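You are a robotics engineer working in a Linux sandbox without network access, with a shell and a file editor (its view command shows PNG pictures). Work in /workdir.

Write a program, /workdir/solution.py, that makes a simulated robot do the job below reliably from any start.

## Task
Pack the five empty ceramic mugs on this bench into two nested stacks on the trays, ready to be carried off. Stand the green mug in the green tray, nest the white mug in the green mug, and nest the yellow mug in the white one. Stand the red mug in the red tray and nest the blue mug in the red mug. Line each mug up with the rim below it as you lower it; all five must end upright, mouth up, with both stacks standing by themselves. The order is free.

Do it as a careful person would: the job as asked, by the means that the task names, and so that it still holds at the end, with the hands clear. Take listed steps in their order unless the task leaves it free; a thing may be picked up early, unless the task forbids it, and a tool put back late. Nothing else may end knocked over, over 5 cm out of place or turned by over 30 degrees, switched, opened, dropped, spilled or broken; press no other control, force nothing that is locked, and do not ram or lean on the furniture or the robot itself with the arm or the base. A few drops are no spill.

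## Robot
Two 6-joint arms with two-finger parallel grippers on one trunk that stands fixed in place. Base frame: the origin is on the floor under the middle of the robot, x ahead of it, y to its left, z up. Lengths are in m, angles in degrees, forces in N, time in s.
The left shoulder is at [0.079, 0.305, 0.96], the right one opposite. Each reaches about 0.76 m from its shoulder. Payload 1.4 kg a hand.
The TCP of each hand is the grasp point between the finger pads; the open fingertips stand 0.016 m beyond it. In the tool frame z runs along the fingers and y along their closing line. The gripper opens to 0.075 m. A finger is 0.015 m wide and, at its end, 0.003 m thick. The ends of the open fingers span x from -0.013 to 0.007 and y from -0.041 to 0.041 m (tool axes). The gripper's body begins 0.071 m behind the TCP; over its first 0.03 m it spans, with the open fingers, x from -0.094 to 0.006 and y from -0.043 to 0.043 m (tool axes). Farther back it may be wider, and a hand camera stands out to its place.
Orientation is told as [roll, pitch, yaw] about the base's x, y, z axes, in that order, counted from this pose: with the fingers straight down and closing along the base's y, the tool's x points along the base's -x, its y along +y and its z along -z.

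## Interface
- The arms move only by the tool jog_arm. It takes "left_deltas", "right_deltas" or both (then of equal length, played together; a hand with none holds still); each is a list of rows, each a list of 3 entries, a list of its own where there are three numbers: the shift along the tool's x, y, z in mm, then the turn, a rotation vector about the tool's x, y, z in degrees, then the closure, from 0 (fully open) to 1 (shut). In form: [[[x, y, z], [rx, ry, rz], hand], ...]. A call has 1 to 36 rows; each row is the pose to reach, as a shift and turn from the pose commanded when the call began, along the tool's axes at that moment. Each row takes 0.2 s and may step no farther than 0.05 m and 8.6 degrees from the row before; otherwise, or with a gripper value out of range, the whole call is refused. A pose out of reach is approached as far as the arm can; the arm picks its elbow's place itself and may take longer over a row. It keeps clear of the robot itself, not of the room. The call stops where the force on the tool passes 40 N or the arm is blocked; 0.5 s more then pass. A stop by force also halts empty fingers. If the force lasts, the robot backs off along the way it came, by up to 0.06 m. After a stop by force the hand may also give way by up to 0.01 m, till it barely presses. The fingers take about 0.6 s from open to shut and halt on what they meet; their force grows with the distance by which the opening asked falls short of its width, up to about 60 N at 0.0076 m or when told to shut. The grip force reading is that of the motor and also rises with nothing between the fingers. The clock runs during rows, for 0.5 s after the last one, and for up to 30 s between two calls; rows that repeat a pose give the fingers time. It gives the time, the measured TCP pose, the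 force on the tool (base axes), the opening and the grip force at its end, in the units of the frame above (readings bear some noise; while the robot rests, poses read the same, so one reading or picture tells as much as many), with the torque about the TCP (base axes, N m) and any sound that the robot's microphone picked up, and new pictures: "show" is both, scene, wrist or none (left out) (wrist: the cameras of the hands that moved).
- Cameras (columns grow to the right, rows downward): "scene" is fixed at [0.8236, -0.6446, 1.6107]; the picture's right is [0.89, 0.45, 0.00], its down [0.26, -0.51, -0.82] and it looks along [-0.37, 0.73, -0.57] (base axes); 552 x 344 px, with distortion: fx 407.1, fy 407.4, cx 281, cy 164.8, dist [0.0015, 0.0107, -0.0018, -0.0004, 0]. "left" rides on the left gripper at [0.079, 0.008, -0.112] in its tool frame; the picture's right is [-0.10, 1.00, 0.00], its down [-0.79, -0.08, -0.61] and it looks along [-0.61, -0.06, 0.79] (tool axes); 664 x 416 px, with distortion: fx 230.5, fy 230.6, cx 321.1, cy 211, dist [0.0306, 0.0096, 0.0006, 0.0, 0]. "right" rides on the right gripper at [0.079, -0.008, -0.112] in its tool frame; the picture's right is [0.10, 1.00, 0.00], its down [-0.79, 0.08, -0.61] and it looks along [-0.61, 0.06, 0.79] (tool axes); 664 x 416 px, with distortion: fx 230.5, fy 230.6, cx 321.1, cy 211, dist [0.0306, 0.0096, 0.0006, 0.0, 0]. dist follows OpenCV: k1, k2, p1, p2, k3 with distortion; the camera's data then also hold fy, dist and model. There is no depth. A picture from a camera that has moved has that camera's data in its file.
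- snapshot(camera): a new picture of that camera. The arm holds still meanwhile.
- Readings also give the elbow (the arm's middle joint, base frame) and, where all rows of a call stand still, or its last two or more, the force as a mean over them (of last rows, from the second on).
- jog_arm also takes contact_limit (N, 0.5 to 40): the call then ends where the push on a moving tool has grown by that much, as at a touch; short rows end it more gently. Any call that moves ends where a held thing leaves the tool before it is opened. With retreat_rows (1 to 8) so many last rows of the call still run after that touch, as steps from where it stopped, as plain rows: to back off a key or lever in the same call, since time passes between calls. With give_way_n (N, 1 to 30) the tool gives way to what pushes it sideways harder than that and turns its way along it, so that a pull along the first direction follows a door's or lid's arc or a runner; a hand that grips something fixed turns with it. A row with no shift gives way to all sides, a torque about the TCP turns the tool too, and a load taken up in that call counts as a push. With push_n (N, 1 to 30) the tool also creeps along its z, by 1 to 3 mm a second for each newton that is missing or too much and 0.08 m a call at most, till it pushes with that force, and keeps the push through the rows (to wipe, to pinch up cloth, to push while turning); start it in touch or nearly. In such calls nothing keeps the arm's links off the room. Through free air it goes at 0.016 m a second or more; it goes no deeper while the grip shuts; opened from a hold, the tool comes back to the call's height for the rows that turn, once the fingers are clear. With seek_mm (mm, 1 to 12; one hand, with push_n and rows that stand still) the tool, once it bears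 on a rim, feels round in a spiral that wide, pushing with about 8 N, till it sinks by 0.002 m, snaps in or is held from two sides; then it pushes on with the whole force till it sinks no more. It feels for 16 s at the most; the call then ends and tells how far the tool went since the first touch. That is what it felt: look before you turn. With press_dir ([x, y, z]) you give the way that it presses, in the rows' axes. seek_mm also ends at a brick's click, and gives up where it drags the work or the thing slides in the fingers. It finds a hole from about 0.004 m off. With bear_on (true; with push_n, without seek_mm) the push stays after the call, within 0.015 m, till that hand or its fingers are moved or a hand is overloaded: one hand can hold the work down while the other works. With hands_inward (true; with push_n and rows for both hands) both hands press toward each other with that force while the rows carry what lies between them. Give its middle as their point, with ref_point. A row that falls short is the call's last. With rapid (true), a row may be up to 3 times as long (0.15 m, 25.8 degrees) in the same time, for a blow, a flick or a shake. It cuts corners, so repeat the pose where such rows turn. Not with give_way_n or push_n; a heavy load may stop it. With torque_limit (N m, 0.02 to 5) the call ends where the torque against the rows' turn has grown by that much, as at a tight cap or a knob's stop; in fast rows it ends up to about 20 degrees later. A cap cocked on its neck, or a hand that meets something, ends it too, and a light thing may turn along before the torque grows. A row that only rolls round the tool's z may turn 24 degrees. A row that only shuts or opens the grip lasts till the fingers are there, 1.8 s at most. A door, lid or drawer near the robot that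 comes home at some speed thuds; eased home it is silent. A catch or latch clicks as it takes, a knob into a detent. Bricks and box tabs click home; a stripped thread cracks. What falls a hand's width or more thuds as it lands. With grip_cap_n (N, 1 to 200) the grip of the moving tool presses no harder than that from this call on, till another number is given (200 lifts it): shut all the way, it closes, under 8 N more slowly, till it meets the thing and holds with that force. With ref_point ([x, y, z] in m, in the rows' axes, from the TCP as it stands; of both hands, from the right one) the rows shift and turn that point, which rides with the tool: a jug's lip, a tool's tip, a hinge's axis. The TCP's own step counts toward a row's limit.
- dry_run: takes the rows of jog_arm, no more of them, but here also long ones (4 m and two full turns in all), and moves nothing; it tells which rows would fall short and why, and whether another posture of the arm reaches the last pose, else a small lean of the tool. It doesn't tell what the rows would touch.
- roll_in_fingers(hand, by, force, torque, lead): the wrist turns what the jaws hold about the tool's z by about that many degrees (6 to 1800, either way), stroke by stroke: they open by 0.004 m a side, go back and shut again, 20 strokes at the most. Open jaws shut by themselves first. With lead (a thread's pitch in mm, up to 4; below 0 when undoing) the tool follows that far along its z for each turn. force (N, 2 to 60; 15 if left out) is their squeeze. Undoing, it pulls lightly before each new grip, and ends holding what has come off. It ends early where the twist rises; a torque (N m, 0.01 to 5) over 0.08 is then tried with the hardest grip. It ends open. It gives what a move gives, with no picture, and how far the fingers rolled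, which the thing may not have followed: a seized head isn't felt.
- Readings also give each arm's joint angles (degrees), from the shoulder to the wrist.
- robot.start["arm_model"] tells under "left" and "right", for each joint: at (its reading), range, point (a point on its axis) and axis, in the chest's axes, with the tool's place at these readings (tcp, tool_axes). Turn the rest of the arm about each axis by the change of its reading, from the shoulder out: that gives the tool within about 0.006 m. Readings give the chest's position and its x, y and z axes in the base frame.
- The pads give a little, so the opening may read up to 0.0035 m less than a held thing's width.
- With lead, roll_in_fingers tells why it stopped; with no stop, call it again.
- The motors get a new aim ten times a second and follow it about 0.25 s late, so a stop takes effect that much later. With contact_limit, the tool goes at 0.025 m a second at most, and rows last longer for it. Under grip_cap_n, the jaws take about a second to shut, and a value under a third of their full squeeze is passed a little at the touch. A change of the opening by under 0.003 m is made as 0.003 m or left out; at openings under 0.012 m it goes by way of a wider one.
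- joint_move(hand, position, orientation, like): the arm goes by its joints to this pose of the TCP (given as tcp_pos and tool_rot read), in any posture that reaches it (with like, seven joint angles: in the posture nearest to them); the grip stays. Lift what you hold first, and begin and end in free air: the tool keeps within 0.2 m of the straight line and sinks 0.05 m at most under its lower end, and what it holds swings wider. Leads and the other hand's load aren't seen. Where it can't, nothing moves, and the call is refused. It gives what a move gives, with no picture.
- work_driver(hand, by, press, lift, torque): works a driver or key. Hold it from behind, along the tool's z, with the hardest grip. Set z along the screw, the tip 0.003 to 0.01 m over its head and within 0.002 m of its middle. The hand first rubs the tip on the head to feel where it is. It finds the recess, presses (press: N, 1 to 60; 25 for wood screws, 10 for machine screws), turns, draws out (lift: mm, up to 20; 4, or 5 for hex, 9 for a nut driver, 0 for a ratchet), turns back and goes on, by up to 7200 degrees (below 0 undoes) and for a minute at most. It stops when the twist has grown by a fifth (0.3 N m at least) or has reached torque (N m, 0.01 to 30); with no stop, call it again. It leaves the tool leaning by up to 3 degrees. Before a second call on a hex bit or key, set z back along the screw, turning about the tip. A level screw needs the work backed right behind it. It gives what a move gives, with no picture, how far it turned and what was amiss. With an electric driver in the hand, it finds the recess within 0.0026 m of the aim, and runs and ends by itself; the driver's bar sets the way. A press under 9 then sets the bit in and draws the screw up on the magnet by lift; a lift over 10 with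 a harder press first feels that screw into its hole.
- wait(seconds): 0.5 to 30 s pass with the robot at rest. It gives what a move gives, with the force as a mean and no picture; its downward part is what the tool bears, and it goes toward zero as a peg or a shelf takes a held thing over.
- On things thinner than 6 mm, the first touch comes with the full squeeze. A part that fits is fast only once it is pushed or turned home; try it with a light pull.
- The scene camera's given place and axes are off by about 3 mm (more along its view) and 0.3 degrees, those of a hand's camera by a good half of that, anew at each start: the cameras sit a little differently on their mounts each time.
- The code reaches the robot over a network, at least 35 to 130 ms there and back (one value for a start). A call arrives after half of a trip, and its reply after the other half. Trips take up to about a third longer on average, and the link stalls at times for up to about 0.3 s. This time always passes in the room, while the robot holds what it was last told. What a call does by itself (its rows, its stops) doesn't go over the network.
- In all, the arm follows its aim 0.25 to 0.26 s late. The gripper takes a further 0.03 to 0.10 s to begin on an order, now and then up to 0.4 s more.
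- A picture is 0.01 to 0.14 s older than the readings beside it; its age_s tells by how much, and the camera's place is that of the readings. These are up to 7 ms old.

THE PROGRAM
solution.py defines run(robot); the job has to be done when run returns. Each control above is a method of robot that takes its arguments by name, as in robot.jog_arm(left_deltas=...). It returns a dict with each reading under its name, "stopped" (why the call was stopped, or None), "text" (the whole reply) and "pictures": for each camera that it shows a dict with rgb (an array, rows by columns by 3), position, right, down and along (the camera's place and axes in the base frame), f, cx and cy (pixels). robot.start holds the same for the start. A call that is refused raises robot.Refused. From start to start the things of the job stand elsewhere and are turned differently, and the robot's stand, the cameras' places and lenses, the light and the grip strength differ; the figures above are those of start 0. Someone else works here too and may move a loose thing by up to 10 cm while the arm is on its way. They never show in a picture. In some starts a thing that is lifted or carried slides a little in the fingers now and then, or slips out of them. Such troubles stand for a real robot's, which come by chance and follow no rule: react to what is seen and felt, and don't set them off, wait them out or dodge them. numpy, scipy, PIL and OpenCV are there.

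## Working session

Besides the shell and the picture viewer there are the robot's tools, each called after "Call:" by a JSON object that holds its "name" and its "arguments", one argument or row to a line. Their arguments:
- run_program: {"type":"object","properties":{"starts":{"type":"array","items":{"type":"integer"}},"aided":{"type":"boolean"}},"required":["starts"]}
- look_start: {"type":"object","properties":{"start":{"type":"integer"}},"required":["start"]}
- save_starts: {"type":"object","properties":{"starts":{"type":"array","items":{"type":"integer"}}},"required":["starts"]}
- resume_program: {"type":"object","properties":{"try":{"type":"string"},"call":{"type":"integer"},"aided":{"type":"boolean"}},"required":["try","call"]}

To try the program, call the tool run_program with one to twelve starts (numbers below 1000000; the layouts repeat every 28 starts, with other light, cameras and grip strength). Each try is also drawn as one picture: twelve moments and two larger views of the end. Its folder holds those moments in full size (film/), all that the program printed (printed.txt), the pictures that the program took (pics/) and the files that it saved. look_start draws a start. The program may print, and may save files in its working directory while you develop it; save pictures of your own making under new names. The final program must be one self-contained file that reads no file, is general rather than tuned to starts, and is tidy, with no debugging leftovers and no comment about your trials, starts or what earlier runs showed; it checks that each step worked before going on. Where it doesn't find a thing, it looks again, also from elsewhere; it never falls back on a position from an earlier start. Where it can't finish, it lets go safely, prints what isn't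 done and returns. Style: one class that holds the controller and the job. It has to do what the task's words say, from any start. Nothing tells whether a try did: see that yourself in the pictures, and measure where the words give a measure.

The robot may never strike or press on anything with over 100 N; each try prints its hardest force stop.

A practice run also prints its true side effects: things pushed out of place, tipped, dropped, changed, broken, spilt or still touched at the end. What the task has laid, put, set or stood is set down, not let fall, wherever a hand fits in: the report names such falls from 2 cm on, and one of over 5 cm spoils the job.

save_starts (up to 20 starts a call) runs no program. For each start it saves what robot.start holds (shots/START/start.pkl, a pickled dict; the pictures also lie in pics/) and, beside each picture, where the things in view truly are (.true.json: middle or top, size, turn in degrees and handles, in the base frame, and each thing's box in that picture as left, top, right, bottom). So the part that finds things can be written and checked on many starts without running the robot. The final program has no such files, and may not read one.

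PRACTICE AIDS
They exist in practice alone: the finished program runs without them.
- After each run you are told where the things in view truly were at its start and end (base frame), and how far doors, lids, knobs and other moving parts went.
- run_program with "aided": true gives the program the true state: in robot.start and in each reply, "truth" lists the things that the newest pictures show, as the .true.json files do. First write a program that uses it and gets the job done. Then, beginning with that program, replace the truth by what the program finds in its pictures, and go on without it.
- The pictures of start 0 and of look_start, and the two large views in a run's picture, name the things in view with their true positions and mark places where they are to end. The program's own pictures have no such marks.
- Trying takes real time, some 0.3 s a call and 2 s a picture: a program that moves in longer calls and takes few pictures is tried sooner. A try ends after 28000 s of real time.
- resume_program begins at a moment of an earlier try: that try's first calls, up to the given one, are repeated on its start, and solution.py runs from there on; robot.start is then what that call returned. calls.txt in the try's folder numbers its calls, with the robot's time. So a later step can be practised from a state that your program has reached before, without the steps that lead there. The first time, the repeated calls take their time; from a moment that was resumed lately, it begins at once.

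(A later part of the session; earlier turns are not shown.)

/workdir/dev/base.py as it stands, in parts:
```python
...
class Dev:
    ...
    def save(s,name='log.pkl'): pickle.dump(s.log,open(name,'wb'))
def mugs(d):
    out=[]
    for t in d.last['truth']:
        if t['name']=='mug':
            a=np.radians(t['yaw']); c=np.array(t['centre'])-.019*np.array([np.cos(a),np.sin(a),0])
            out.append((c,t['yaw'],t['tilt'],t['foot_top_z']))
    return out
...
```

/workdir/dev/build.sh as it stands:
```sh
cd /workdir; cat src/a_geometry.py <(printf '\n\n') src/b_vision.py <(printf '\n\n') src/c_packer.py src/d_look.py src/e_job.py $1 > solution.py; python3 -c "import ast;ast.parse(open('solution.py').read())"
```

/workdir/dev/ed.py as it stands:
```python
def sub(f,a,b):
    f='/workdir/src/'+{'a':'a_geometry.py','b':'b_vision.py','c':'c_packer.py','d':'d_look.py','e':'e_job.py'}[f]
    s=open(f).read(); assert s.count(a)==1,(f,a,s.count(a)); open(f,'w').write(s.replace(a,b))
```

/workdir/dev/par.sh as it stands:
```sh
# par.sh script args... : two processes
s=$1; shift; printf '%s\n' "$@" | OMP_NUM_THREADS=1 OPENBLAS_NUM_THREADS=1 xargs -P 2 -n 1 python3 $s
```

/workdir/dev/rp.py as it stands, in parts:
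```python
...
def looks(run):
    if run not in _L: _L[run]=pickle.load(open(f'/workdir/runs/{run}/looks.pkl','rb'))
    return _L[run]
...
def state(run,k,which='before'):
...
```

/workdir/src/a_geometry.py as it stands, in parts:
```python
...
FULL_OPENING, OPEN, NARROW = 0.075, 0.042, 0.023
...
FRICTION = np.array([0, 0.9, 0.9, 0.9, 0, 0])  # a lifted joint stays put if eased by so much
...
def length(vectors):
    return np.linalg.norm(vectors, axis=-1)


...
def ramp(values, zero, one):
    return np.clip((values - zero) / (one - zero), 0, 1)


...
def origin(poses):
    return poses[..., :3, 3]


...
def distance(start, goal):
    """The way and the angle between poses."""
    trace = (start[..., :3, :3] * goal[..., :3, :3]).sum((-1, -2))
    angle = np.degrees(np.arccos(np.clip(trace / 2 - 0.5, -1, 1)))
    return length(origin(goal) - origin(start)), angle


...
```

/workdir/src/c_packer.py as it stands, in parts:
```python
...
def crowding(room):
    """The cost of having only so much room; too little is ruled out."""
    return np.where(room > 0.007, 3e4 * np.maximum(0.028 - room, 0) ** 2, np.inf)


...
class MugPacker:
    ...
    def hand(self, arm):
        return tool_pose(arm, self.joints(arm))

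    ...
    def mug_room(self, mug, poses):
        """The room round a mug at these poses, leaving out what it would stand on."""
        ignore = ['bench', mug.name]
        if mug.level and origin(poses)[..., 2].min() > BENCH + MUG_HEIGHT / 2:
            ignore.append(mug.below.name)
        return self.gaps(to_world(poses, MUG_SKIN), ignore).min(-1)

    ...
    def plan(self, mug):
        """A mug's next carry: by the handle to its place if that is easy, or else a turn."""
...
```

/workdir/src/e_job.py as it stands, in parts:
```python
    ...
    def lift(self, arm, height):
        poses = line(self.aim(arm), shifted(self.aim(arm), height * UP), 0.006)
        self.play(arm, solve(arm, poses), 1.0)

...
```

Call:
{"name": "resume_program", "arguments": {
  "try": "047_start197",
  "call": 407
}}

```text
start 197: the program ran to its end; ended at 892 s after 18 calls; force stops 0; side effects: mug5 is still touched; picture: runs/050_start197/film.png
truly, at the start (base frame, m): mug middle [0.463, 0.326, 0.927], turned 110.0 degrees; passed tray top [0.65, 0.192, 0.884], turned 0.0 degrees; mug middle [0.491, 0.467, 0.927], turned -13.0 degrees; mug middle [0.528, 0.052, 0.927], turned 0.0 degrees; mug middle [0.458, -0.215, 0.927], turned 6.0 degrees; repair tray top [0.67, -0.12, 0.883], turned -2.0 degrees; mug middle [0.65, -0.282, 0.927], turned -93.0 degrees; velvet brush middle [0.507, 0.705, 0.896], turned -90.0 degrees; record bench black drawer middle [0.555, -0.175, 0.757], slid to 0.0 (shut 0.0, open 0.34); record bench beige drawer middle [0.555, 0.405, 0.757], slid to 0.0 (shut 0.0, open 0.34); repair tray middle [0.67, -0.12, 0.895], turned -2.0 degrees
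truly, at the end (base frame, m): mug middle [0.637, 0.197, 0.933], turned 170.0 degrees; mug middle [0.635, 0.196, 1.021], turned 170.0 degrees; mug middle [0.629, 0.192, 1.165], turned 168.0 degrees; mug middle [0.653, -0.124, 0.931], turned -163.0 degrees; mug middle [0.654, -0.124, 1.023], turned -162.0 degrees; record cleaner pump button middle [0.682, 0.325, 1.014], slid to -0.0 (shut 0.0, open 0.003); velvet lips middle [0.761, 0.325, 1.034], slid to -0.0 (shut 0.0, open 0.005); suction wand middle [0.8, 0.326, 1.043], turned to 0.0 degrees (shut 0.0, open 85.0); passed tray middle [0.649, 0.192, 0.896], turned 0.0 degrees; repair tray middle [0.67, -0.12, 0.895], turned -2.0 degrees; record bench black drawer middle [0.555, -0.175, 0.757], slid to 0.0 (shut 0.0, open 0.34); distilled water beaker middle [0.907, 0.087, 0.945], turned 0.0 degrees; dusty record middle [0.842, 0.525, 1.027], turned 0.0 degrees; record cleaner platter middle [0.842, 0.525, 1.019], turned to 0.0 degrees (shut 0.0, open 360.0)
truly, parts that move: record bench black drawer slides from 0 (shut) to 340 (open) mm: 0 at the start, 0 to 0 on the way, 0 at the end; record bench beige drawer slides from 0 (shut) to 340 (open) mm: 0 at the start, 0 to 0 on the way, 0 at the end; record cleaner pump button slides from 0 (shut) to 3 (open) mm: -0 at the start, -0 to -0 on the way, -0 at the end; suction wand turns from 0 (shut) to 85 (open) degrees: 0 at the start, 0 to 0 on the way, 0 at the end; record cleaner platter turns from 0 (shut) to 360 (open) degrees: 0 at the start, 0 to 0 on the way, 0 at the end; velvet lips slides from 0 (shut) to 5 (open) mm: -0 at the start, -0 to -0 on the way, -0 at the end
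0.9 0 ok off 40mm 6.7° [ 0.  -1.  -1.4 -4.2  0.1 -0. ] vs wanted [ 1.5 -0.2 -5.3]
0.9 0.02 ok off 39mm 6.9° [-0.  -1.1 -1.1 -4.7 -0.1  0. ] vs wanted [ 1.  -0.1 -3.3]
0.9 0 ok off 34mm 6.4° [ 0.1 -1.1 -0.4 -4.9  0.  -0. ] vs wanted [ 1.5 -0.8  4. ]
0.9 0.02 ok off 38mm 6.6° [-0.1 -1.1 -1.  -4.5 -0.1 -0. ] vs wanted [ 1.1  0.1 -1.8]
1.4 0 ok off 37mm 6.5° [ 0.  -1.1 -0.9 -4.5 -0.  -0.1] vs wanted [ 1.4 -0.6 -0.5]
1.4 0.02 ok off 35mm 6.2° [-0.  -1.1 -0.8 -4.3 -0.   0.1] vs wanted [ 1.  -0.3 -3.1]
1.4 0 ok off 36mm 6.5° [-0.1 -1.  -0.8 -4.7 -0.  -0. ] vs wanted [ 1.5  0.5 -0.1]
1.4 0.02 ok off 34mm 6.1° [-0.1 -1.1 -0.6 -4.3 -0.1 -0.1] vs wanted [ 1.3  0.9 -2.1]
1.9 0 ok off 38mm 6.5° [ 0.1 -1.  -1.1 -4.3  0.   0. ] vs wanted [ 1.1 -0.9 -3.6]
1.9 0.02 ok off 34mm 6.1° [ 0.1 -1.1 -0.6 -4.4  0.   0. ] vs wanted [ 0.8 -0.7 -6.7]
1.9 0 ok off 36mm 6.3° [-0.2 -1.  -1.1 -4.2 -0.1  0.1] vs wanted [ 1.3  0.8 -2.3]
1.9 0.02 ok off 35mm 5.9° [-0.1 -1.  -1.  -3.8 -0.1  0. ] vs wanted [ 1.   0.2 -7.1]
2.5 0 ok off 34mm 6.4° [-0.  -1.  -0.5 -4.8 -0.   0.1] vs wanted [ 1.   0.1 -2.9]
2.5 0.02 ok off 35mm 6.2° [ 0.1 -1.1 -0.8 -4.3  0.   0. ] vs wanted [  0.7  -0.8 -12.9]
2.5 0 ok off 35mm 6.1° [ 0.1 -1.  -1.  -4.2  0.1  0. ] vs wanted [ 0.5 -1.2 -3.6]
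2.5 0.02 ok off 36mm 6.4° [-0.1 -1.1 -0.9 -4.4 -0.2 -0.1] vs wanted [  0.9   0.5 -14. ]
```

```bash
cd /workdir; cp old/final_046.py solution.py
```

```text
(no output)
```

```bash
cd /workdir; cat > dev/tedge.py <<'E'
import sys,re,os; sys.path.insert(0,'/workdir/dev')
from rp import *
for run in sys.argv[1:]:
    Ls=looks(run); done=set(); out=[]
    for k,L in enumerate(Ls):
        if L['name']!='look' or L['args'][0] in done: continue
        c=L['args'][0]; done.add(c); P,_=state(run,k,'after'); m=P.mugs[c]; p=P.plan(m)
        if p and not p.by_handle:
            s=f'{c[0]} {100*(origin(m.pose)[0]-P.front):.0f}>{100*(origin(p.goal)[0]-P.front):.0f} w{100*distance(m.pose,p.goal)[0]:.0f} r{1000*P.mug_room(m,p.goal[None])[0]:.0f}'
            m.pose=p.goal; m.turns+=1; q=P.plan(m); out.append(s+('' if q and q.by_handle else ' AGAIN'))
    print(run[-3:],' | '.join(out),flush=True)
E
bash dev/par.sh dev/tedge.py $(cd runs; ls -d 043_*) | sort > /tmp/before.txt
python3 - <<'E'
import sys; sys.path.insert(0,'dev')
from ed import sub
sub('c','''        """The cost of standing a mug at these poses on the bench, outside the trays."""
        spots = origin(goals)
        costs = crowding(self.mug_room(mug, goals) - 0.005) + 15 * length(spots - origin(mug.pose))
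''','''        """The cost of standing a mug at these poses: outside the trays and well on the bench."""
        spots = origin(goals)
        costs = (crowding(self.mug_room(mug, goals) - 0.005) + 15 * length(spots - origin(mug.pose))
                 + 4 * ramp(spots[:, 0] - self.brink, 0.09, 0))
''')
sub('c','''            arm.opening, arm.load = OPEN, 0.0  # load: the share of a mug's weight that it bears
''','''            arm.opening, arm.load = OPEN, 0.0  # load: the share of a mug's weight that it bears
            arm.easing = FRICTION
''')
sub('c','''            arm.load = 0.0
        if slipped or reply['stopped']:
''','''            arm.load = 0.0
        if slipped or reply['stopped']:
            arm.easing = 1.6 * FRICTION
''')
sub('c','''        call eases the joints that have been lifting, by less than their friction holds.
''','''        call eases the joints that have been lifting, by less than their friction holds; after a
        stop, by as much as it holds.
''')
sub('c',"command + arm.load * FRICTION)","command + arm.load * arm.easing)")
sub('e','''        arm.grip = np.linalg.inv(self.hand(arm)) @ mug.pose
        self.lift(arm, 0.025)
''','''        arm.grip, arm.easing = np.linalg.inv(self.hand(arm)) @ mug.pose, FRICTION
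        self.lift(arm, 0.025)
''')
E
bash dev/par.sh dev/tedge.py $(cd runs; ls -d 043_*) | sort > /tmp/after.txt; paste -d'\n' /tmp/before.txt /tmp/after.txt
```

```text
152 r 14>9 w5 r108 | b 8>8 w0 r236 | g 8>9 w19 r50 | w 17>17 w0 r82
152 r 14>14 w0 r54 | b 8>12 w4 r213 | g 8>12 w19 r30 | w 17>17 w0 r82
153 r 6>7 w2 r64 | b 35>18 w17 r54 | g 6>10 w5 r96 | y 13>13 w0 r48
153 r 6>14 w10 r41 | b 35>18 w17 r54 | g 6>14 w8 r72 | y 13>14 w1 r53
154 b 14>14 w0 r82 | y 10>7 w29 r145
154 b 14>14 w0 r82 | y 10>7 w29 r145
155 r 10>10 w0 r81 | b 11>11 w0 r96 | g 14>14 w0 r62 | w 17>15 w2 r81 | y 8>8 w0 r128
155 r 10>10 w0 r81 | b 11>15 w5 r66 | g 14>15 w2 r72 | w 17>15 w2 r81 | y 8>15 w12 r97
156 g 6>7 w2 r80 | w 16>16 w0 r81 | y 14>14 w2 r52
156 g 6>14 w8 r66 | w 16>16 w0 r81 | y 14>14 w2 r52
157 r 8>8 w0 r50 | b 23>16 w7 r216 | g 10>10 w0 r68 | y 10>10 w0 r115
157 r 8>16 w10 r103 | b 23>16 w7 r216 | g 10>16 w9 r34 | y 10>16 w6 r54
158 r 9>9 w0 r49 | b 13>10 w3 r111
158 r 9>10 w2 r36 | b 13>14 w1 r98
159 r 8>8 w0 r40 | g 8>8 w0 r52 | y 8>8 w0 r76
159 r 8>16 w10 r44 | g 8>16 w13 r33 | y 8>16 w9 r41
160 r 6>6 w0 r73 | b 17>17 w0 r107 | y 9>9 w0 r59
160 r 6>14 w8 r58 | b 17>17 w0 r107 | y 9>10 w2 r49
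161 b 25>10 w14 r173 | g 10>10 w0 r48 | w 18>14 w5 r66 | y 11>7 w4 r107
161 b 25>18 w7 r124 | g 10>10 w2 r45 | w 18>14 w5 r66 | y 11>10 w4 r99
162 r 6>6 w0 r43 | y 10>7 w4 r80 | b 26>18 w8 r90
162 r 6>14 w20 r48 | y 10>10 w0 r35 | b 26>18 w8 r90
163 b 11>8 w3 r143 | g 8>8 w1 r39 | w 7>7 w0 r189 | y 9>9 w0 r98
163 b 11>15 w4 r79 | g 8>8 w0 r30 | w 7>15 w8 r114 | y 9>15 w9 r55
```

```bash
cd /workdir; sed -i 's/+ 4 \* ramp(spots\[:, 0\] - self.brink, 0.09, 0))/+ 3 * ramp(spots[:, 0] - self.brink, 0.09, 0))/' src/c_packer.py; bash dev/build.sh; awk 'length>100' solution.py | wc -l; diff old/final_046.py solution.py; cp -r src old/src_051; cp solution.py old/final_051.py
```

```text
0
769a770
>             arm.easing = FRICTION
838a840
>             arm.easing = 1.6 * FRICTION
846c848,849
<         call eases the joints that have been lifting, by less than their friction holds.
---
>         call eases the joints that have been lifting, by less than their friction holds; after a
>         stop, by as much as it holds.
860c863
<                 last = np.clip(last, command, command + arm.load * FRICTION)
---
>                 last = np.clip(last, command, command + arm.load * arm.easing)
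1050c1053
<         """The cost of standing a mug at these poses on the bench, outside the trays."""
---
>         """The cost of standing a mug at these poses: outside the trays and well on the bench."""
1052c1055,1056
<         costs = crowding(self.mug_room(mug, goals) - 0.005) + 15 * length(spots - origin(mug.pose))
---
>         costs = (crowding(self.mug_room(mug, goals) - 0.005) + 15 * length(spots - origin(mug.pose))
>                  + 3 * ramp(spots[:, 0] - self.brink, 0.09, 0))
1504c1508
<         arm.grip = np.linalg.inv(self.hand(arm)) @ mug.pose
---
>         arm.grip, arm.easing = np.linalg.inv(self.hand(arm)) @ mug.pose, FRICTION
```

Call:
{"name": "run_program", "arguments": {
  "starts": [200,201,202,203,204,205,206,207,208,209,210,211]
}}

```text
start 200: the program ran to its end; ended at 732 s after 309 calls; force stops 0; side effects: none; picture: runs/051_start200/film.png
truly, at the start (base frame, m): mug middle [0.435, 0.046, 0.927], turned 7.0 degrees; passed tray top [0.695, 0.096, 0.883], turned 149.0 degrees; mug middle [0.472, 0.202, 0.927], turned -14.0 degrees; mug middle [0.498, -0.092, 0.927], turned 3.0 degrees; mug middle [0.488, -0.259, 0.927], turned -177.0 degrees; repair tray top [0.788, -0.232, 0.883], turned -1.0 degrees; mug middle [0.503, -0.396, 0.927], turned 97.0 degrees; record bench beige drawer middle [0.555, 0.405, 0.757], slid to 0.0 (shut 0.0, open 0.34); record bench black drawer middle [0.555, -0.175, 0.757], slid to 0.0 (shut 0.0, open 0.34); passed tray middle [0.695, 0.096, 0.895], turned 149.0 degrees; velvet brush middle [0.507, 0.705, 0.896], turned -90.0 degrees
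truly, at the end (base frame, m): mug middle [0.677, 0.105, 0.931], turned 175.0 degrees; passed tray top [0.695, 0.096, 0.883], turned 149.0 degrees; mug middle [0.678, 0.108, 1.023], turned 163.0 degrees; mug middle [0.679, 0.109, 1.114], turned 160.0 degrees; mug middle [0.756, -0.235, 0.931], turned -174.0 degrees; repair tray top [0.788, -0.232, 0.883], turned -1.0 degrees; mug middle [0.756, -0.236, 1.023], turned -173.0 degrees; record cleaner vacuum switch middle [0.672, 0.385, 1.022], turned to -0.0 degrees (shut 0.0, open 50.0); record cleaner pump button middle [0.682, 0.325, 1.014], slid to -0.0 (shut 0.0, open 0.003); velvet lips middle [0.761, 0.325, 1.034], slid to -0.0 (shut 0.0, open 0.005); record bench black drawer middle [0.555, -0.175, 0.757], slid to 0.0 (shut 0.0, open 0.34); record bench beige drawer middle [0.555, 0.405, 0.757], slid to 0.0 (shut 0.0, open 0.34)
truly, parts that move: record bench beige drawer slides from 0 (shut) to 340 (open) mm: 0 at the start, 0 to 0 on the way, 0 at the end; record bench black drawer slides from 0 (shut) to 340 (open) mm: 0 at the start, 0 to 0 on the way, 0 at the end; record cleaner pump button slides from 0 (shut) to 3 (open) mm: -0 at the start, -0 to -0 on the way, -0 at the end; record cleaner vacuum switch turns from 0 (shut) to 50 (open) degrees: -0 at the start, -0 to -0 on the way, -0 at the end; velvet lips slides from 0 (shut) to 5 (open) mm: -0 at the start, -0 to -0 on the way, -0 at the end; suction wand turns from 0 (shut) to 85 (open) degrees: 0 at the start, 0 to 0 on the way, 0 at the end; record cleaner motor switch turns from 0 (shut) to 50 (open) degrees: -0 at the start, -0 to -0 on the way, -0 at the end
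Both stacks stand.

start 201: the program ran to its end; ended at 722 s after 318 calls; force stops 0; side effects: none; picture: runs/051_start201/film.png
truly, at the start (base frame, m): mug middle [0.553, 0.108, 0.927], turned -78.0 degrees; passed tray top [0.706, 0.14, 0.883], turned -87.0 degrees; mug middle [0.572, 0.351, 0.927], turned -37.0 degrees; mug middle [0.434, -0.018, 0.927], turned -86.0 degrees; mug middle [0.459, -0.168, 0.927], turned -90.0 degrees; repair tray top [0.619, -0.15, 0.883], turned 0.0 degrees; mug middle [0.683, -0.318, 0.927], turned -127.0 degrees; record bench beige drawer middle [0.555, 0.405, 0.757], slid to 0.0 (shut 0.0, open 0.34); record bench black drawer middle [0.555, -0.175, 0.757], slid to 0.0 (shut 0.0, open 0.34); repair tray middle [0.619, -0.15, 0.895], turned 0.0 degrees; record cleaner pump button middle [0.682, 0.325, 1.014], slid to -0.0 (shut 0.0, open 0.003); passed tray middle [0.706, 0.14, 0.895], turned -87.0 degrees
truly, at the end (base frame, m): mug middle [0.695, 0.148, 0.931], turned 154.0 degrees; passed tray top [0.706, 0.14, 0.883], turned -87.0 degrees; mug middle [0.694, 0.144, 1.023], turned 166.0 degrees; mug middle [0.695, 0.144, 1.114], turned 166.0 degrees; mug middle [0.603, -0.151, 0.931], turned -165.0 degrees; repair tray top [0.619, -0.15, 0.883], turned 0.0 degrees; mug middle [0.603, -0.151, 1.023], turned -165.0 degrees; record cleaner vacuum switch middle [0.672, 0.385, 1.022], turned to -0.0 degrees (shut 0.0, open 50.0); record cleaner pump button middle [0.682, 0.325, 1.014], slid to -0.0 (shut 0.0, open 0.003); repair tray middle [0.619, -0.15, 0.895], turned 0.0 degrees; velvet lips middle [0.761, 0.325, 1.034], slid to -0.0 (shut 0.0, open 0.005); record bench beige drawer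 middle [0.555, 0.405, 0.757], slid to 0.0 (shut 0.0, open 0.34); record bench black drawer middle [0.555, -0.175, 0.757], slid to 0.0 (shut 0.0, open 0.34)
truly, parts that move: record bench beige drawer slides from 0 (shut) to 340 (open) mm: 0 at the start, 0 to 0 on the way, 0 at the end; record bench black drawer slides from 0 (shut) to 340 (open) mm: 0 at the start, 0 to 0 on the way, 0 at the end; record cleaner pump button slides from 0 (shut) to 3 (open) mm: -0 at the start, -0 to -0 on the way, -0 at the end; velvet lips slides from 0 (shut) to 5 (open) mm: -0 at the start, -0 to -0 on the way, -0 at the end; record cleaner vacuum switch turns from 0 (shut) to 50 (open) degrees: -0 at the start, -0 to -0 on the way, -0 at the end; suction wand turns from 0 (shut) to 85 (open) degrees: 0 at the start, 0 to 0 on the way, 0 at the end; record cleaner platter turns from 0 (shut) to 360 (open) degrees: 0 at the start, 0 to 0 on the way, 0 at the end; record cleaner motor switch turns from 0 (shut) to 50 (open) degrees: -0 at the start, -0 to -0 on the way, -0 at the end
Both stacks stand.

start 202: the program ran to its end; ended at 968 s after 347 calls; force stops 0; side effects: none; picture: runs/051_start202/film.png
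truly, at the start (base frame, m): mug middle [0.397, 0.252, 0.927], turned 180.0 degrees; passed tray top [0.6, 0.131, 0.883], turned 0.0 degrees; mug middle [0.524, 0.294, 0.927], turned -69.0 degrees; mug middle [0.452, -0.049, 0.927], turned 176.0 degrees; mug middle [0.404, -0.231, 0.927], turned -143.0 degrees; repair tray top [0.639, -0.167, 0.883], turned -93.0 degrees; mug middle [0.558, -0.339, 0.927], turned 0.0 degrees; record bench beige drawer middle [0.505, 0.555, 0.757], slid to 0.0 (shut 0.0, open 0.34); record cleaner pump button middle [0.632, 0.475, 1.014], slid to -0.0 (shut 0.0, open 0.003); passed tray middle [0.6, 0.131, 0.895], turned 0.0 degrees; repair tray middle [0.639, -0.167, 0.895], turned -93.0 degrees; record bench black drawer middle [0.505, -0.025, 0.757], slid to 0.0 (shut 0.0, open 0.34)
truly, at the end (base frame, m): mug middle [0.585, 0.126, 0.931], turned 163.0 degrees; passed tray top [0.6, 0.131, 0.883], turned 0.0 degrees; mug middle [0.584, 0.126, 1.023], turned 163.0 degrees; mug middle [0.583, 0.127, 1.114], turned 162.0 degrees; mug middle [0.638, -0.173, 0.931], turned -148.0 degrees; repair tray top [0.64, -0.166, 0.883], turned -93.0 degrees; mug middle [0.636, -0.168, 1.022], turned -167.0 degrees; record cleaner pump button middle [0.632, 0.475, 1.014], slid to -0.0 (shut 0.0, open 0.003); record cleaner vacuum switch middle [0.622, 0.535, 1.022], turned to -0.0 degrees (shut 0.0, open 50.0); passed tray middle [0.6, 0.131, 0.895], turned 0.0 degrees; repair tray middle [0.64, -0.166, 0.895], turned -93.0 degrees; velvet lips middle [0.711, 0.475, 1.034], slid to -0.0 (shut 0.0, open 0.005); suction wand middle [0.75, 0.476, 1.043], turned to 0.0 degrees (shut 0.0, open 85.0)
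truly, parts that move: record bench beige drawer slides from 0 (shut) to 340 (open) mm: 0 at the start, 0 to 0 on the way, 0 at the end; record cleaner pump button slides from 0 (shut) to 3 (open) mm: -0 at the start, -0 to -0 on the way, -0 at the end; record bench black drawer slides from 0 (shut) to 340 (open) mm: 0 at the start, 0 to 0 on the way, 0 at the end; suction wand turns from 0 (shut) to 85 (open) degrees: 0 at the start, 0 to 0 on the way, 0 at the end; record cleaner vacuum switch turns from 0 (shut) to 50 (open) degrees: -0 at the start, -0 to -0 on the way, -0 at the end; velvet lips slides from 0 (shut) to 5 (open) mm: -0 at the start, -0 to -0 on the way, -0 at the end; record cleaner platter turns from 0 (shut) to 360 (open) degrees: 0 at the start, 0 to 0 on the way, 0 at the end
Setback with the blue mug: it has slipped out of the fingers
Setback with the blue mug: it has slipped out of the fingers
Both stacks stand.

start 203: the program ran to its end; ended at 689 s after 322 calls; force stops 0; side effects: none; picture: runs/051_start203/film.png
truly, at the start (base frame, m): mug middle [0.46, 0.165, 0.927], turned 79.0 degrees; passed tray top [0.666, 0.128, 0.883], turned 179.0 degrees; mug middle [0.587, 0.313, 0.927], turned -78.0 degrees; mug middle [0.452, 0.009, 0.927], turned -65.0 degrees; mug middle [0.453, -0.135, 0.927], turned 167.0 degrees; repair tray top [0.681, -0.061, 0.883], turned -176.0 degrees; mug middle [0.649, -0.422, 0.927], turned 16.0 degrees; record bench beige drawer middle [0.555, 0.455, 0.757], slid to 0.0 (shut 0.0, open 0.34); record bench black drawer middle [0.555, -0.125, 0.757], slid to 0.0 (shut 0.0, open 0.34); passed tray middle [0.666, 0.128, 0.895], turned 179.0 degrees; record cleaner pump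 button middle [0.682, 0.375, 1.014], slid to -0.0 (shut 0.0, open 0.003); repair tray middle [0.681, -0.061, 0.895], turned -176.0 degrees
truly, at the end (base frame, m): mug middle [0.651, 0.132, 0.931], turned 165.0 degrees; passed tray top [0.666, 0.128, 0.883], turned 179.0 degrees; mug middle [0.65, 0.132, 1.022], turned 165.0 degrees; mug middle [0.647, 0.13, 1.115], turned 168.0 degrees; mug middle [0.667, -0.068, 0.931], turned -159.0 degrees; repair tray top [0.681, -0.061, 0.883], turned -176.0 degrees; mug middle [0.667, -0.068, 1.023], turned -159.0 degrees; record cleaner pump button middle [0.682, 0.375, 1.014], slid to -0.0 (shut 0.0, open 0.003); record cleaner vacuum switch middle [0.672, 0.435, 1.022], turned to -0.0 degrees (shut 0.0, open 50.0); velvet lips middle [0.761, 0.375, 1.034], slid to -0.0 (shut 0.0, open 0.005); passed tray middle [0.666, 0.128, 0.895], turned 179.0 degrees
truly, parts that move: record bench beige drawer slides from 0 (shut) to 340 (open) mm: 0 at the start, 0 to 0 on the way, 0 at the end; record bench black drawer slides from 0 (shut) to 340 (open) mm: 0 at the start, 0 to 0 on the way, 0 at the end; record cleaner pump button slides from 0 (shut) to 3 (open) mm: -0 at the start, -0 to -0 on the way, -0 at the end; record cleaner vacuum switch turns from 0 (shut) to 50 (open) degrees: -0 at the start, -0 to -0 on the way, -0 at the end; velvet lips slides from 0 (shut) to 5 (open) mm: -0 at the start, -0 to -0 on the way, -0 at the end; suction wand turns from 0 (shut) to 85 (open) degrees: 0 at the start, 0 to 0 on the way, 0 at the end; record cleaner platter turns from 0 (shut) to 360 (open) degrees: 0 at the start, 0 to 0 on the way, 0 at the end; record cleaner motor switch turns from 0 (shut) to 50 (open) degrees: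 -0 at the start, -0 to -0 on the way, -0 at the end
Both stacks stand.

start 204: the program ran to its end; ended at 748 s after 310 calls; force stops 0; side effects: none; picture: runs/051_start204/film.png
truly, at the start (base frame, m): mug middle [0.429, 0.263, 0.927], turned 92.0 degrees; passed tray top [0.65, 0.192, 0.884], turned 0.0 degrees; mug middle [0.579, 0.454, 0.927], turned 22.0 degrees; mug middle [0.463, 0.05, 0.927], turned 102.0 degrees; mug middle [0.496, -0.141, 0.927], turned 50.0 degrees; repair tray top [0.693, -0.056, 0.883], turned -96.0 degrees; mug middle [0.565, -0.382, 0.927], turned 99.0 degrees; record bench beige drawer middle [0.555, 0.405, 0.757], slid to 0.0 (shut 0.0, open 0.34); record bench black drawer middle [0.555, -0.175, 0.757], slid to 0.0 (shut 0.0, open 0.34); velvet brush middle [0.507, 0.705, 0.896], turned -90.0 degrees; passed tray middle [0.65, 0.192, 0.896], turned 0.0 degrees; record cleaner pump button middle [0.682, 0.325, 1.014], slid to -0.0 (shut 0.0, open 0.003)
truly, at the end (base frame, m): mug middle [0.64, 0.191, 0.933], turned 172.0 degrees; passed tray top [0.65, 0.192, 0.884], turned 0.0 degrees; mug middle [0.639, 0.191, 1.024], turned 170.0 degrees; mug middle [0.638, 0.192, 1.115], turned 170.0 degrees; mug middle [0.681, -0.07, 0.931], turned -141.0 degrees; repair tray top [0.693, -0.056, 0.883], turned -96.0 degrees; mug middle [0.678, -0.065, 1.023], turned -160.0 degrees; record cleaner vacuum switch middle [0.672, 0.385, 1.022], turned to -0.0 degrees (shut 0.0, open 50.0); record cleaner pump button middle [0.682, 0.325, 1.014], slid to -0.0 (shut 0.0, open 0.003); passed tray middle [0.65, 0.192, 0.896], turned 0.0 degrees; velvet lips middle [0.761, 0.325, 1.034], slid to -0.0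 (shut 0.0, open 0.005); record bench beige drawer middle [0.555, 0.405, 0.757], slid to 0.0 (shut 0.0, open 0.34); record bench black drawer middle [0.555, -0.175, 0.757], slid to 0.0 (shut 0.0, open 0.34)
truly, parts that move: record bench beige drawer slides from 0 (shut) to 340 (open) mm: 0 at the start, 0 to 0 on the way, 0 at the end; record bench black drawer slides from 0 (shut) to 340 (open) mm: 0 at the start, 0 to 0 on the way, 0 at the end; record cleaner pump button slides from 0 (shut) to 3 (open) mm: -0 at the start, -0 to -0 on the way, -0 at the end; velvet lips slides from 0 (shut) to 5 (open) mm: -0 at the start, -0 to -0 on the way, -0 at the end; record cleaner vacuum switch turns from 0 (shut) to 50 (open) degrees: -0 at the start, -0 to -0 on the way, -0 at the end; suction wand turns from 0 (shut) to 85 (open) degrees: 0 at the start, 0 to 0 on the way, 0 at the end; record cleaner motor switch turns from 0 (shut) to 50 (open) degrees: -0 at the start, -0 to -0 on the way, -0 at the end; record cleaner platter turns from 0 (shut) to 360 (open) degrees: 0 at the start, 0 to 0 on the way, 0 at the end
Both stacks stand.

start 205: the program ran to its end; ended at 551 s after 230 calls; force stops 0; side effects: none; picture: runs/051_start205/film.png
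truly, at the start (base frame, m): mug middle [0.432, 0.247, 0.927], turned 160.0 degrees; passed tray top [0.703, 0.272, 0.883], turned 75.0 degrees; mug middle [0.507, 0.524, 0.927], turned -162.0 degrees; mug middle [0.406, 0.076, 0.927], turned -95.0 degrees; mug middle [0.399, -0.131, 0.927], turned -100.0 degrees; repair tray top [0.732, -0.094, 0.883], turned -174.0 degrees; mug middle [0.484, -0.314, 0.927], turned -143.0 degrees; record bench beige drawer middle [0.505, 0.555, 0.757], slid to 0.0 (shut 0.0, open 0.34); record bench black drawer middle [0.505, -0.025, 0.757], slid to 0.0 (shut 0.0, open 0.34); passed tray middle [0.703, 0.272, 0.895], turned 75.0 degrees
truly, at the end (base frame, m): mug middle [0.69, 0.265, 0.931], turned -150.0 degrees; passed tray top [0.703, 0.272, 0.883], turned 75.0 degrees; mug middle [0.688, 0.275, 1.023], turned 176.0 degrees; mug middle [0.687, 0.275, 1.114], turned 177.0 degrees; mug middle [0.721, -0.097, 0.931], turned -164.0 degrees; repair tray top [0.732, -0.094, 0.883], turned -174.0 degrees; mug middle [0.721, -0.097, 1.023], turned -163.0 degrees; record cleaner pump button middle [0.632, 0.475, 1.014], slid to -0.0 (shut 0.0, open 0.003); record cleaner vacuum switch middle [0.622, 0.535, 1.022], turned to -0.0 degrees (shut 0.0, open 50.0); velvet lips middle [0.711, 0.475, 1.034], slid to -0.0 (shut 0.0, open 0.005); passed tray middle [0.703, 0.272, 0.895], turned 75.0 degrees; suction wand middle [0.75, 0.476, 1.043], turned to 0.0 degrees (shut 0.0, open 85.0)
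truly, parts that move: record bench beige drawer slides from 0 (shut) to 340 (open) mm: 0 at the start, 0 to 0 on the way, 0 at the end; record bench black drawer slides from 0 (shut) to 340 (open) mm: 0 at the start, 0 to 0 on the way, 0 at the end; suction wand turns from 0 (shut) to 85 (open) degrees: 0 at the start, 0 to 0 on the way, 0 at the end; record cleaner pump button slides from 0 (shut) to 3 (open) mm: -0 at the start, -0 to -0 on the way, -0 at the end; record cleaner vacuum switch turns from 0 (shut) to 50 (open) degrees: -0 at the start, -0 to -0 on the way, -0 at the end; velvet lips slides from 0 (shut) to 5 (open) mm: -0 at the start, -0 to -0 on the way, -0 at the end; record cleaner motor switch turns from 0 (shut) to 50 (open) degrees: -0 at the start, -0 to -0 on the way, -0 at the end; record cleaner platter turns from 0 (shut) to 360 (open) degrees: 0 at the start, 0 to 0 on the way, 0 at the end
Both stacks stand.

start 206: the program ran to its end; ended at 508 s after 246 calls; force stops 0; side effects: none; picture: runs/051_start206/film.png
truly, at the start (base frame, m): mug middle [0.471, 0.133, 0.927], turned -78.0 degrees; passed tray top [0.65, 0.099, 0.883], turned 0.0 degrees; mug middle [0.525, 0.393, 0.927], turned -148.0 degrees; mug middle [0.431, -0.051, 0.927], turned 110.0 degrees; mug middle [0.441, -0.236, 0.927], turned -45.0 degrees; repair tray top [0.65, -0.181, 0.883], turned 0.0 degrees; mug middle [0.637, -0.356, 0.927], turned 133.0 degrees; record bench beige drawer middle [0.555, 0.405, 0.757], slid to 0.0 (shut 0.0, open 0.34); record bench black drawer middle [0.555, -0.175, 0.757], slid to 0.0 (shut 0.0, open 0.34); record cleaner pump button middle [0.682, 0.325, 1.014], slid to -0.0 (shut 0.0, open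 0.003); passed tray middle [0.65, 0.099, 0.895], turned 0.0 degrees; repair tray middle [0.65, -0.181, 0.895], turned 0.0 degrees
truly, at the end (base frame, m): mug middle [0.641, 0.109, 0.931], turned 161.0 degrees; passed tray top [0.65, 0.099, 0.883], turned 0.0 degrees; mug middle [0.641, 0.109, 1.023], turned 162.0 degrees; mug middle [0.64, 0.108, 1.114], turned 159.0 degrees; mug middle [0.636, -0.181, 0.931], turned -166.0 degrees; repair tray top [0.65, -0.181, 0.883], turned 0.0 degrees; mug middle [0.636, -0.18, 1.023], turned -171.0 degrees; record cleaner vacuum switch middle [0.672, 0.385, 1.022], turned to -0.0 degrees (shut 0.0, open 50.0); record cleaner pump button middle [0.682, 0.325, 1.014], slid to -0.0 (shut 0.0, open 0.003); repair tray middle [0.65, -0.181, 0.895], turned 0.0 degrees; velvet lips middle [0.761, 0.325, 1.034], slid to -0.0 (shut 0.0, open 0.005); passed tray middle [0.65, 0.099, 0.895], turned 0.0 degrees; record bench beige drawer middle [0.555, 0.405, 0.757], slid to 0.0 (shut 0.0, open 0.34); record bench black drawer middle [0.555, -0.175, 0.757], slid to 0.0 (shut 0.0, open 0.34)
truly, parts that move: record bench beige drawer slides from 0 (shut) to 340 (open) mm: 0 at the start, 0 to 0 on the way, 0 at the end; record bench black drawer slides from 0 (shut) to 340 (open) mm: 0 at the start, 0 to 0 on the way, 0 at the end; record cleaner pump button slides from 0 (shut) to 3 (open) mm: -0 at the start, -0 to -0 on the way, -0 at the end; record cleaner vacuum switch turns from 0 (shut) to 50 (open) degrees: -0 at the start, -0 to -0 on the way, -0 at the end; velvet lips slides from 0 (shut) to 5 (open) mm: -0 at the start, -0 to -0 on the way, -0 at the end; suction wand turns from 0 (shut) to 85 (open) degrees: 0 at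 the start, 0 to 0 on the way, 0 at the end; record cleaner motor switch turns from 0 (shut) to 50 (open) degrees: -0 at the start, -0 to -0 on the way, -0 at the end; record cleaner platter turns from 0 (shut) to 360 (open) degrees: 0 at the start, 0 to 0 on the way, 0 at the end
Both stacks stand.

start 207: the program ran to its end; ended at 672 s after 331 calls; force stops 0; side effects: none; picture: runs/051_start207/film.png
truly, at the start (base frame, m): mug middle [0.435, 0.028, 0.927], turned 90.0 degrees; passed tray top [0.595, 0.03, 0.883], turned 0.0 degrees; mug middle [0.482, 0.29, 0.927], turned 57.0 degrees; mug middle [0.499, -0.11, 0.927], turned 3.0 degrees; mug middle [0.435, -0.268, 0.927], turned -90.0 degrees; repair tray top [0.67, -0.271, 0.883], turned -5.0 degrees; mug middle [0.604, -0.434, 0.927], turned 26.0 degrees; record bench beige drawer middle [0.555, 0.305, 0.757], slid to 0.0 (shut 0.0, open 0.34); record bench black drawer middle [0.555, -0.275, 0.757], slid to 0.0 (shut 0.0, open 0.34); velvet brush middle [0.507, 0.605, 0.896], turned -90.0 degrees; repair tray middle [0.67, -0.271, 0.895], turned -5.0 degrees; passed tray middle [0.595, 0.03, 0.895], turned 0.0 degrees; record cleaner pump button middle [0.682, 0.225, 1.014], slid to -0.0 (shut 0.0, open 0.003)
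truly, at the end (base frame, m): mug middle [0.582, 0.028, 0.931], turned 153.0 degrees; passed tray top [0.595, 0.03, 0.883], turned 0.0 degrees; mug middle [0.582, 0.029, 1.023], turned 153.0 degrees; mug middle [0.581, 0.031, 1.114], turned 152.0 degrees; mug middle [0.657, -0.273, 0.931], turned -173.0 degrees; repair tray top [0.67, -0.271, 0.883], turned -5.0 degrees; mug middle [0.657, -0.272, 1.023], turned -176.0 degrees; record cleaner vacuum switch middle [0.672, 0.285, 1.022], turned to -0.0 degrees (shut 0.0, open 50.0); record cleaner pump button middle [0.682, 0.225, 1.014], slid to -0.0 (shut 0.0, open 0.003); repair tray middle [0.67, -0.271, 0.895], turned -5.0 degrees; velvet brush middle [0.507, 0.605, 0.896], turned -90.0 degrees; record bench beige drawer middle [0.555, 0.305, 0.757], slid to 0.0 (shut 0.0, open 0.34); velvet lips middle [0.761, 0.225, 1.034], slid to -0.0 (shut 0.0, open 0.005); record bench black drawer middle [0.555, -0.275, 0.757], slid to 0.0 (shut 0.0, open 0.34); record cleaner motor switch middle [0.672, 0.555, 1.022], turned to -0.0 degrees (shut 0.0, open 50.0); passed tray middle [0.595, 0.03, 0.895], turned 0.0 degrees
truly, parts that move: record bench beige drawer slides from 0 (shut) to 340 (open) mm: 0 at the start, 0 to 0 on the way, 0 at the end; record bench black drawer slides from 0 (shut) to 340 (open) mm: 0 at the start, 0 to 0 on the way, 0 at the end; record cleaner pump button slides from 0 (shut) to 3 (open) mm: -0 at the start, -0 to -0 on the way, -0 at the end; velvet lips slides from 0 (shut) to 5 (open) mm: -0 at the start, -0 to -0 on the way, -0 at the end; record cleaner vacuum switch turns from 0 (shut) to 50 (open) degrees: -0 at the start, -0 to -0 on the way, -0 at the end; record cleaner motor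 switch turns from 0 (shut) to 50 (open) degrees: -0 at the start, -0 to -0 on the way, -0 at the end; suction wand turns from 0 (shut) to 85 (open) degrees: 0 at the start, 0 to 0 on the way, 0 at the end; record cleaner platter turns from 0 (shut) to 360 (open) degrees: 0 at the start, 0 to 0 on the way, 0 at the end
Both stacks stand.

start 208: the program ran to its end; ended at 752 s after 346 calls; force stops 0; side effects: none; picture: runs/051_start208/film.png
truly, at the start (base frame, m): mug middle [0.535, 0.228, 0.927], turned 90.0 degrees; passed tray top [0.695, 0.23, 0.883], turned 0.0 degrees; mug middle [0.621, 0.516, 0.927], turned -96.0 degrees; mug middle [0.57, 0.076, 0.927], turned 175.0 degrees; mug middle [0.603, -0.101, 0.927], turned 64.0 degrees; repair tray top [0.777, 0.004, 0.883], turned 82.0 degrees; mug middle [0.534, -0.34, 0.927], turned -80.0 degrees; passed tray middle [0.695, 0.23, 0.895], turned 0.0 degrees; record bench beige drawer middle [0.655, 0.505, 0.757], slid to 0.0 (shut 0.0, open 0.34); record cleaner pump button middle [0.782, 0.425, 1.014], slid to -0.0 (shut 0.0, open 0.003); record bench black drawer middle [0.655, -0.075, 0.757], slid to 0.0 (shut 0.0, open 0.34); record cleaner vacuum switch middle [0.772, 0.485, 1.022], turned to -0.0 degrees (shut 0.0, open 50.0)
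truly, at the end (base frame, m): mug middle [0.668, 0.238, 0.931], turned 174.0 degrees; passed tray top [0.695, 0.23, 0.883], turned 0.0 degrees; mug middle [0.667, 0.237, 1.022], turned 176.0 degrees; mug middle [0.663, 0.235, 1.114], turned 177.0 degrees; mug middle [0.753, -0.046, 0.931], turned -149.0 degrees; repair tray top [0.777, 0.004, 0.883], turned 82.0 degrees; mug middle [0.752, -0.043, 1.024], turned -158.0 degrees; passed tray middle [0.695, 0.23, 0.895], turned 0.0 degrees
truly, parts that move: record bench beige drawer slides from 0 (shut) to 340 (open) mm: 0 at the start, 0 to 0 on the way, 0 at the end; record cleaner pump button slides from 0 (shut) to 3 (open) mm: -0 at the start, -0 to -0 on the way, -0 at the end; record bench black drawer slides from 0 (shut) to 340 (open) mm: 0 at the start, 0 to 0 on the way, 0 at the end; record cleaner vacuum switch turns from 0 (shut) to 50 (open) degrees: -0 at the start, -0 to -0 on the way, -0 at the end; velvet lips slides from 0 (shut) to 5 (open) mm: -0 at the start, -0 to -0 on the way, -0 at the end; suction wand turns from 0 (shut) to 85 (open) degrees: 0 at the start, 0 to 0 on the way, 0 at the end; record cleaner motor switch turns from 0 (shut) to 50 (open) degrees: -0 at the start, -0 to -0 on the way, -0 at the end; record cleaner platter turns from 0 (shut) to 360 (open) degrees: 0 at the start, 0 to 0 on the way, 0 at the end
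Both stacks stand.

start 209: the program ran to its end; ended at 1504 s after 595 calls; force stops 0; side effects: none; picture: runs/051_start209/film.png
truly, at the start (base frame, m): mug middle [0.385, 0.299, 0.927], turned 76.0 degrees; passed tray top [0.672, 0.092, 0.883], turned -172.0 degrees; mug middle [0.581, 0.369, 0.927], turned 151.0 degrees; mug middle [0.47, 0.05, 0.927], turned 3.0 degrees; mug middle [0.382, -0.21, 0.927], turned -77.0 degrees; repair tray top [0.6, -0.108, 0.883], turned 0.0 degrees; mug middle [0.681, -0.29, 0.927], turned 45.0 degrees; record cleaner pump button middle [0.632, 0.475, 1.014], slid to -0.0 (shut 0.0, open 0.003); record bench beige drawer middle [0.505, 0.555, 0.757], slid to 0.0 (shut 0.0, open 0.34); repair tray middle [0.6, -0.108, 0.895], turned 0.0 degrees; record bench black drawer middle [0.505, -0.025, 0.757], slid to 0.0 (shut 0.0, open 0.34)
truly, at the end (base frame, m): mug middle [0.659, 0.089, 0.931], turned 161.0 degrees; passed tray top [0.673, 0.092, 0.883], turned -172.0 degrees; mug middle [0.659, 0.089, 1.023], turned 160.0 degrees; mug middle [0.659, 0.086, 1.114], turned 162.0 degrees; mug middle [0.589, -0.109, 0.931], turned -161.0 degrees; repair tray top [0.6, -0.108, 0.883], turned 0.0 degrees; mug middle [0.588, -0.11, 1.023], turned -159.0 degrees; record cleaner pump button middle [0.632, 0.475, 1.014], slid to -0.0 (shut 0.0, open 0.003); record cleaner vacuum switch middle [0.622, 0.535, 1.022], turned to -0.0 degrees (shut 0.0, open 50.0); repair tray middle [0.6, -0.108, 0.895], turned 0.0 degrees; velvet lips middle [0.711, 0.475, 1.034], slid to -0.0 (shut 0.0, open 0.005); passed tray middle [0.673, 0.092, 0.895], turned -172.0 degrees; suction wand middle [0.75, 0.476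, 1.043], turned to 0.0 degrees (shut 0.0, open 85.0)
truly, parts that move: record cleaner pump button slides from 0 (shut) to 3 (open) mm: -0 at the start, -0 to -0 on the way, -0 at the end; record bench beige drawer slides from 0 (shut) to 340 (open) mm: 0 at the start, 0 to 0 on the way, 0 at the end; record bench black drawer slides from 0 (shut) to 340 (open) mm: 0 at the start, 0 to 0 on the way, 0 at the end; velvet lips slides from 0 (shut) to 5 (open) mm: -0 at the start, -0 to -0 on the way, -0 at the end; suction wand turns from 0 (shut) to 85 (open) degrees: 0 at the start, 0 to 0 on the way, 0 at the end; record cleaner vacuum switch turns from 0 (shut) to 50 (open) degrees: -0 at the start, -0 to -0 on the way, -0 at the end; record cleaner platter turns from 0 (shut) to 360 (open) degrees: 0 at the start, 0 to 0 on the way, 0 at the end
Setback with the blue mug: it has slipped out of the fingers
Setback with the yellow mug: it cannot be set down as planned
Setback in putting the yellow mug aside: it has slipped out of the fingers
Setback with the yellow mug: the white mug has left its place
Setback with the yellow mug: the white mug has left its place
Both stacks stand.

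start 210: the program ran to its end; ended at 555 s after 252 calls; force stops 0; side effects: none; picture: runs/051_start210/film.png
truly, at the start (base frame, m): mug middle [0.434, 0.108, 0.927], turned 118.0 degrees; passed tray top [0.715, 0.044, 0.883], turned 19.0 degrees; mug middle [0.553, 0.367, 0.927], turned -173.0 degrees; mug middle [0.499, -0.083, 0.927], turned -18.0 degrees; mug middle [0.444, -0.251, 0.927], turned -100.0 degrees; repair tray top [0.714, -0.227, 0.883], turned -5.0 degrees; mug middle [0.528, -0.406, 0.927], turned -75.0 degrees; record bench beige drawer middle [0.555, 0.305, 0.757], slid to 0.0 (shut 0.0, open 0.34); record bench black drawer middle [0.555, -0.275, 0.757], slid to 0.0 (shut 0.0, open 0.34); velvet brush middle [0.507, 0.605, 0.896], turned -90.0 degrees; record cleaner pump button middle [0.682, 0.225, 1.014], slid to -0.0 (shut 0.0, open 0.003); repair tray middle [0.714, -0.227, 0.895], turned -5.0 degrees
truly, at the end (base frame, m): mug middle [0.685, 0.052, 0.931], turned 167.0 degrees; passed tray top [0.715, 0.044, 0.883], turned 19.0 degrees; mug middle [0.686, 0.054, 1.023], turned 159.0 degrees; mug middle [0.687, 0.056, 1.115], turned 156.0 degrees; mug middle [0.696, -0.228, 0.931], turned -173.0 degrees; repair tray top [0.714, -0.227, 0.883], turned -5.0 degrees; mug middle [0.696, -0.228, 1.023], turned -172.0 degrees; record cleaner vacuum switch middle [0.672, 0.285, 1.022], turned to -0.0 degrees (shut 0.0, open 50.0); record cleaner pump button middle [0.682, 0.225, 1.014], slid to -0.0 (shut 0.0, open 0.003); velvet brush middle [0.507, 0.605, 0.896], turned -90.0 degrees; record cleaner motor switch middle [0.672, 0.555, 1.022], turned to -0.0 degrees (shut 0.0, open 50.0); velvet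 lips middle [0.761, 0.225, 1.034], slid to -0.0 (shut 0.0, open 0.005); record bench beige drawer middle [0.555, 0.305, 0.757], slid to 0.0 (shut 0.0, open 0.34); record bench black drawer middle [0.555, -0.275, 0.757], slid to 0.0 (shut 0.0, open 0.34); repair tray middle [0.714, -0.227, 0.895], turned -5.0 degrees
truly, parts that move: record bench beige drawer slides from 0 (shut) to 340 (open) mm: 0 at the start, 0 to 0 on the way, 0 at the end; record bench black drawer slides from 0 (shut) to 340 (open) mm: 0 at the start, 0 to 0 on the way, 0 at the end; record cleaner pump button slides from 0 (shut) to 3 (open) mm: -0 at the start, -0 to -0 on the way, -0 at the end; record cleaner vacuum switch turns from 0 (shut) to 50 (open) degrees: -0 at the start, -0 to -0 on the way, -0 at the end; record cleaner motor switch turns from 0 (shut) to 50 (open) degrees: -0 at the start, -0 to -0 on the way, -0 at the end; velvet lips slides from 0 (shut) to 5 (open) mm: -0 at the start, -0 to -0 on the way, -0 at the end; suction wand turns from 0 (shut) to 85 (open) degrees: 0 at the start, 0 to 0 on the way, 0 at the end; record cleaner platter turns from 0 (shut) to 360 (open) degrees: 0 at the start, 0 to 0 on the way, 0 at the end
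Both stacks stand.

start 211: the program ran to its end; ended at 794 s after 359 calls; force stops 0; side effects: none; picture: runs/051_start211/film.png
truly, at the start (base frame, m): mug middle [0.471, 0.306, 0.927], turned 98.0 degrees; passed tray top [0.702, 0.288, 0.883], turned -93.0 degrees; mug middle [0.517, 0.527, 0.927], turned 47.0 degrees; mug middle [0.423, 0.169, 0.927], turned 12.0 degrees; mug middle [0.44, -0.049, 0.927], turned -49.0 degrees; repair tray top [0.627, -0.026, 0.883], turned -92.0 degrees; mug middle [0.458, -0.219, 0.927], turned 1.0 degrees; record bench black drawer middle [0.505, 0.075, 0.757], slid to 0.0 (shut 0.0, open 0.34); passed tray middle [0.702, 0.288, 0.895], turned -93.0 degrees; repair tray middle [0.627, -0.026, 0.895], turned -92.0 degrees; record bench beige drawer middle [0.505, 0.655, 0.757], slid to 0.0 (shut 0.0, open 0.34); record cleaner pump button middle [0.632, 0.575, 1.014], slid to -0.0 (shut 0.0, open 0.003)
truly, at the end (base frame, m): mug middle [0.696, 0.276, 0.931], turned -145.0 degrees; passed tray top [0.702, 0.288, 0.883], turned -93.0 degrees; mug middle [0.693, 0.286, 1.023], turned 180.0 degrees; mug middle [0.695, 0.284, 1.114], turned -178.0 degrees; mug middle [0.623, -0.032, 0.931], turned -154.0 degrees; repair tray top [0.627, -0.026, 0.883], turned -92.0 degrees; mug middle [0.623, -0.032, 1.023], turned -153.0 degrees; record cleaner pump button middle [0.632, 0.575, 1.014], slid to -0.0 (shut 0.0, open 0.003); passed tray middle [0.702, 0.288, 0.895], turned -93.0 degrees; record cleaner vacuum switch middle [0.622, 0.635, 1.022], turned to -0.0 degrees (shut 0.0, open 50.0)
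truly, parts that move: record bench black drawer slides from 0 (shut) to 340 (open) mm: 0 at the start, 0 to 0 on the way, 0 at the end; record bench beige drawer slides from 0 (shut) to 340 (open) mm: 0 at the start, 0 to 0 on the way, 0 at the end; record cleaner pump button slides from 0 (shut) to 3 (open) mm: -0 at the start, -0 to -0 on the way, -0 at the end; record cleaner vacuum switch turns from 0 (shut) to 50 (open) degrees: -0 at the start, -0 to -0 on the way, -0 at the end; velvet lips slides from 0 (shut) to 5 (open) mm: -0 at the start, -0 to -0 on the way, -0 at the end; suction wand turns from 0 (shut) to 85 (open) degrees: 0 at the start, 0 to 0 on the way, 0 at the end; record cleaner platter turns from 0 (shut) to 360 (open) degrees: 0 at the start, 0 to 0 on the way, 0 at the end; record cleaner motor switch turns from 0 (shut) to 50 (open) degrees: -0 at the start, -0 to -0 on the way, -0 at the end
Setback with the red mug: there is no free path
Both stacks stand.
```

```bash
cd /workdir; python3 - <<'E'
from PIL import Image
import glob,numpy as np
fs=sorted(glob.glob('runs/051_start*')); T=[]
for f in fs:
    p=sorted(glob.glob(f+'/film/*.png'))[-1]; im=Image.open(p).convert('RGB'); T.append(np.array(im.resize((414,258))))
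Image.fromarray(np.vstack([np.hstack(T[i:i+4]) for i in range(0,12,4)])).save('dev/s.png')
E
```

```text
(no output)
```

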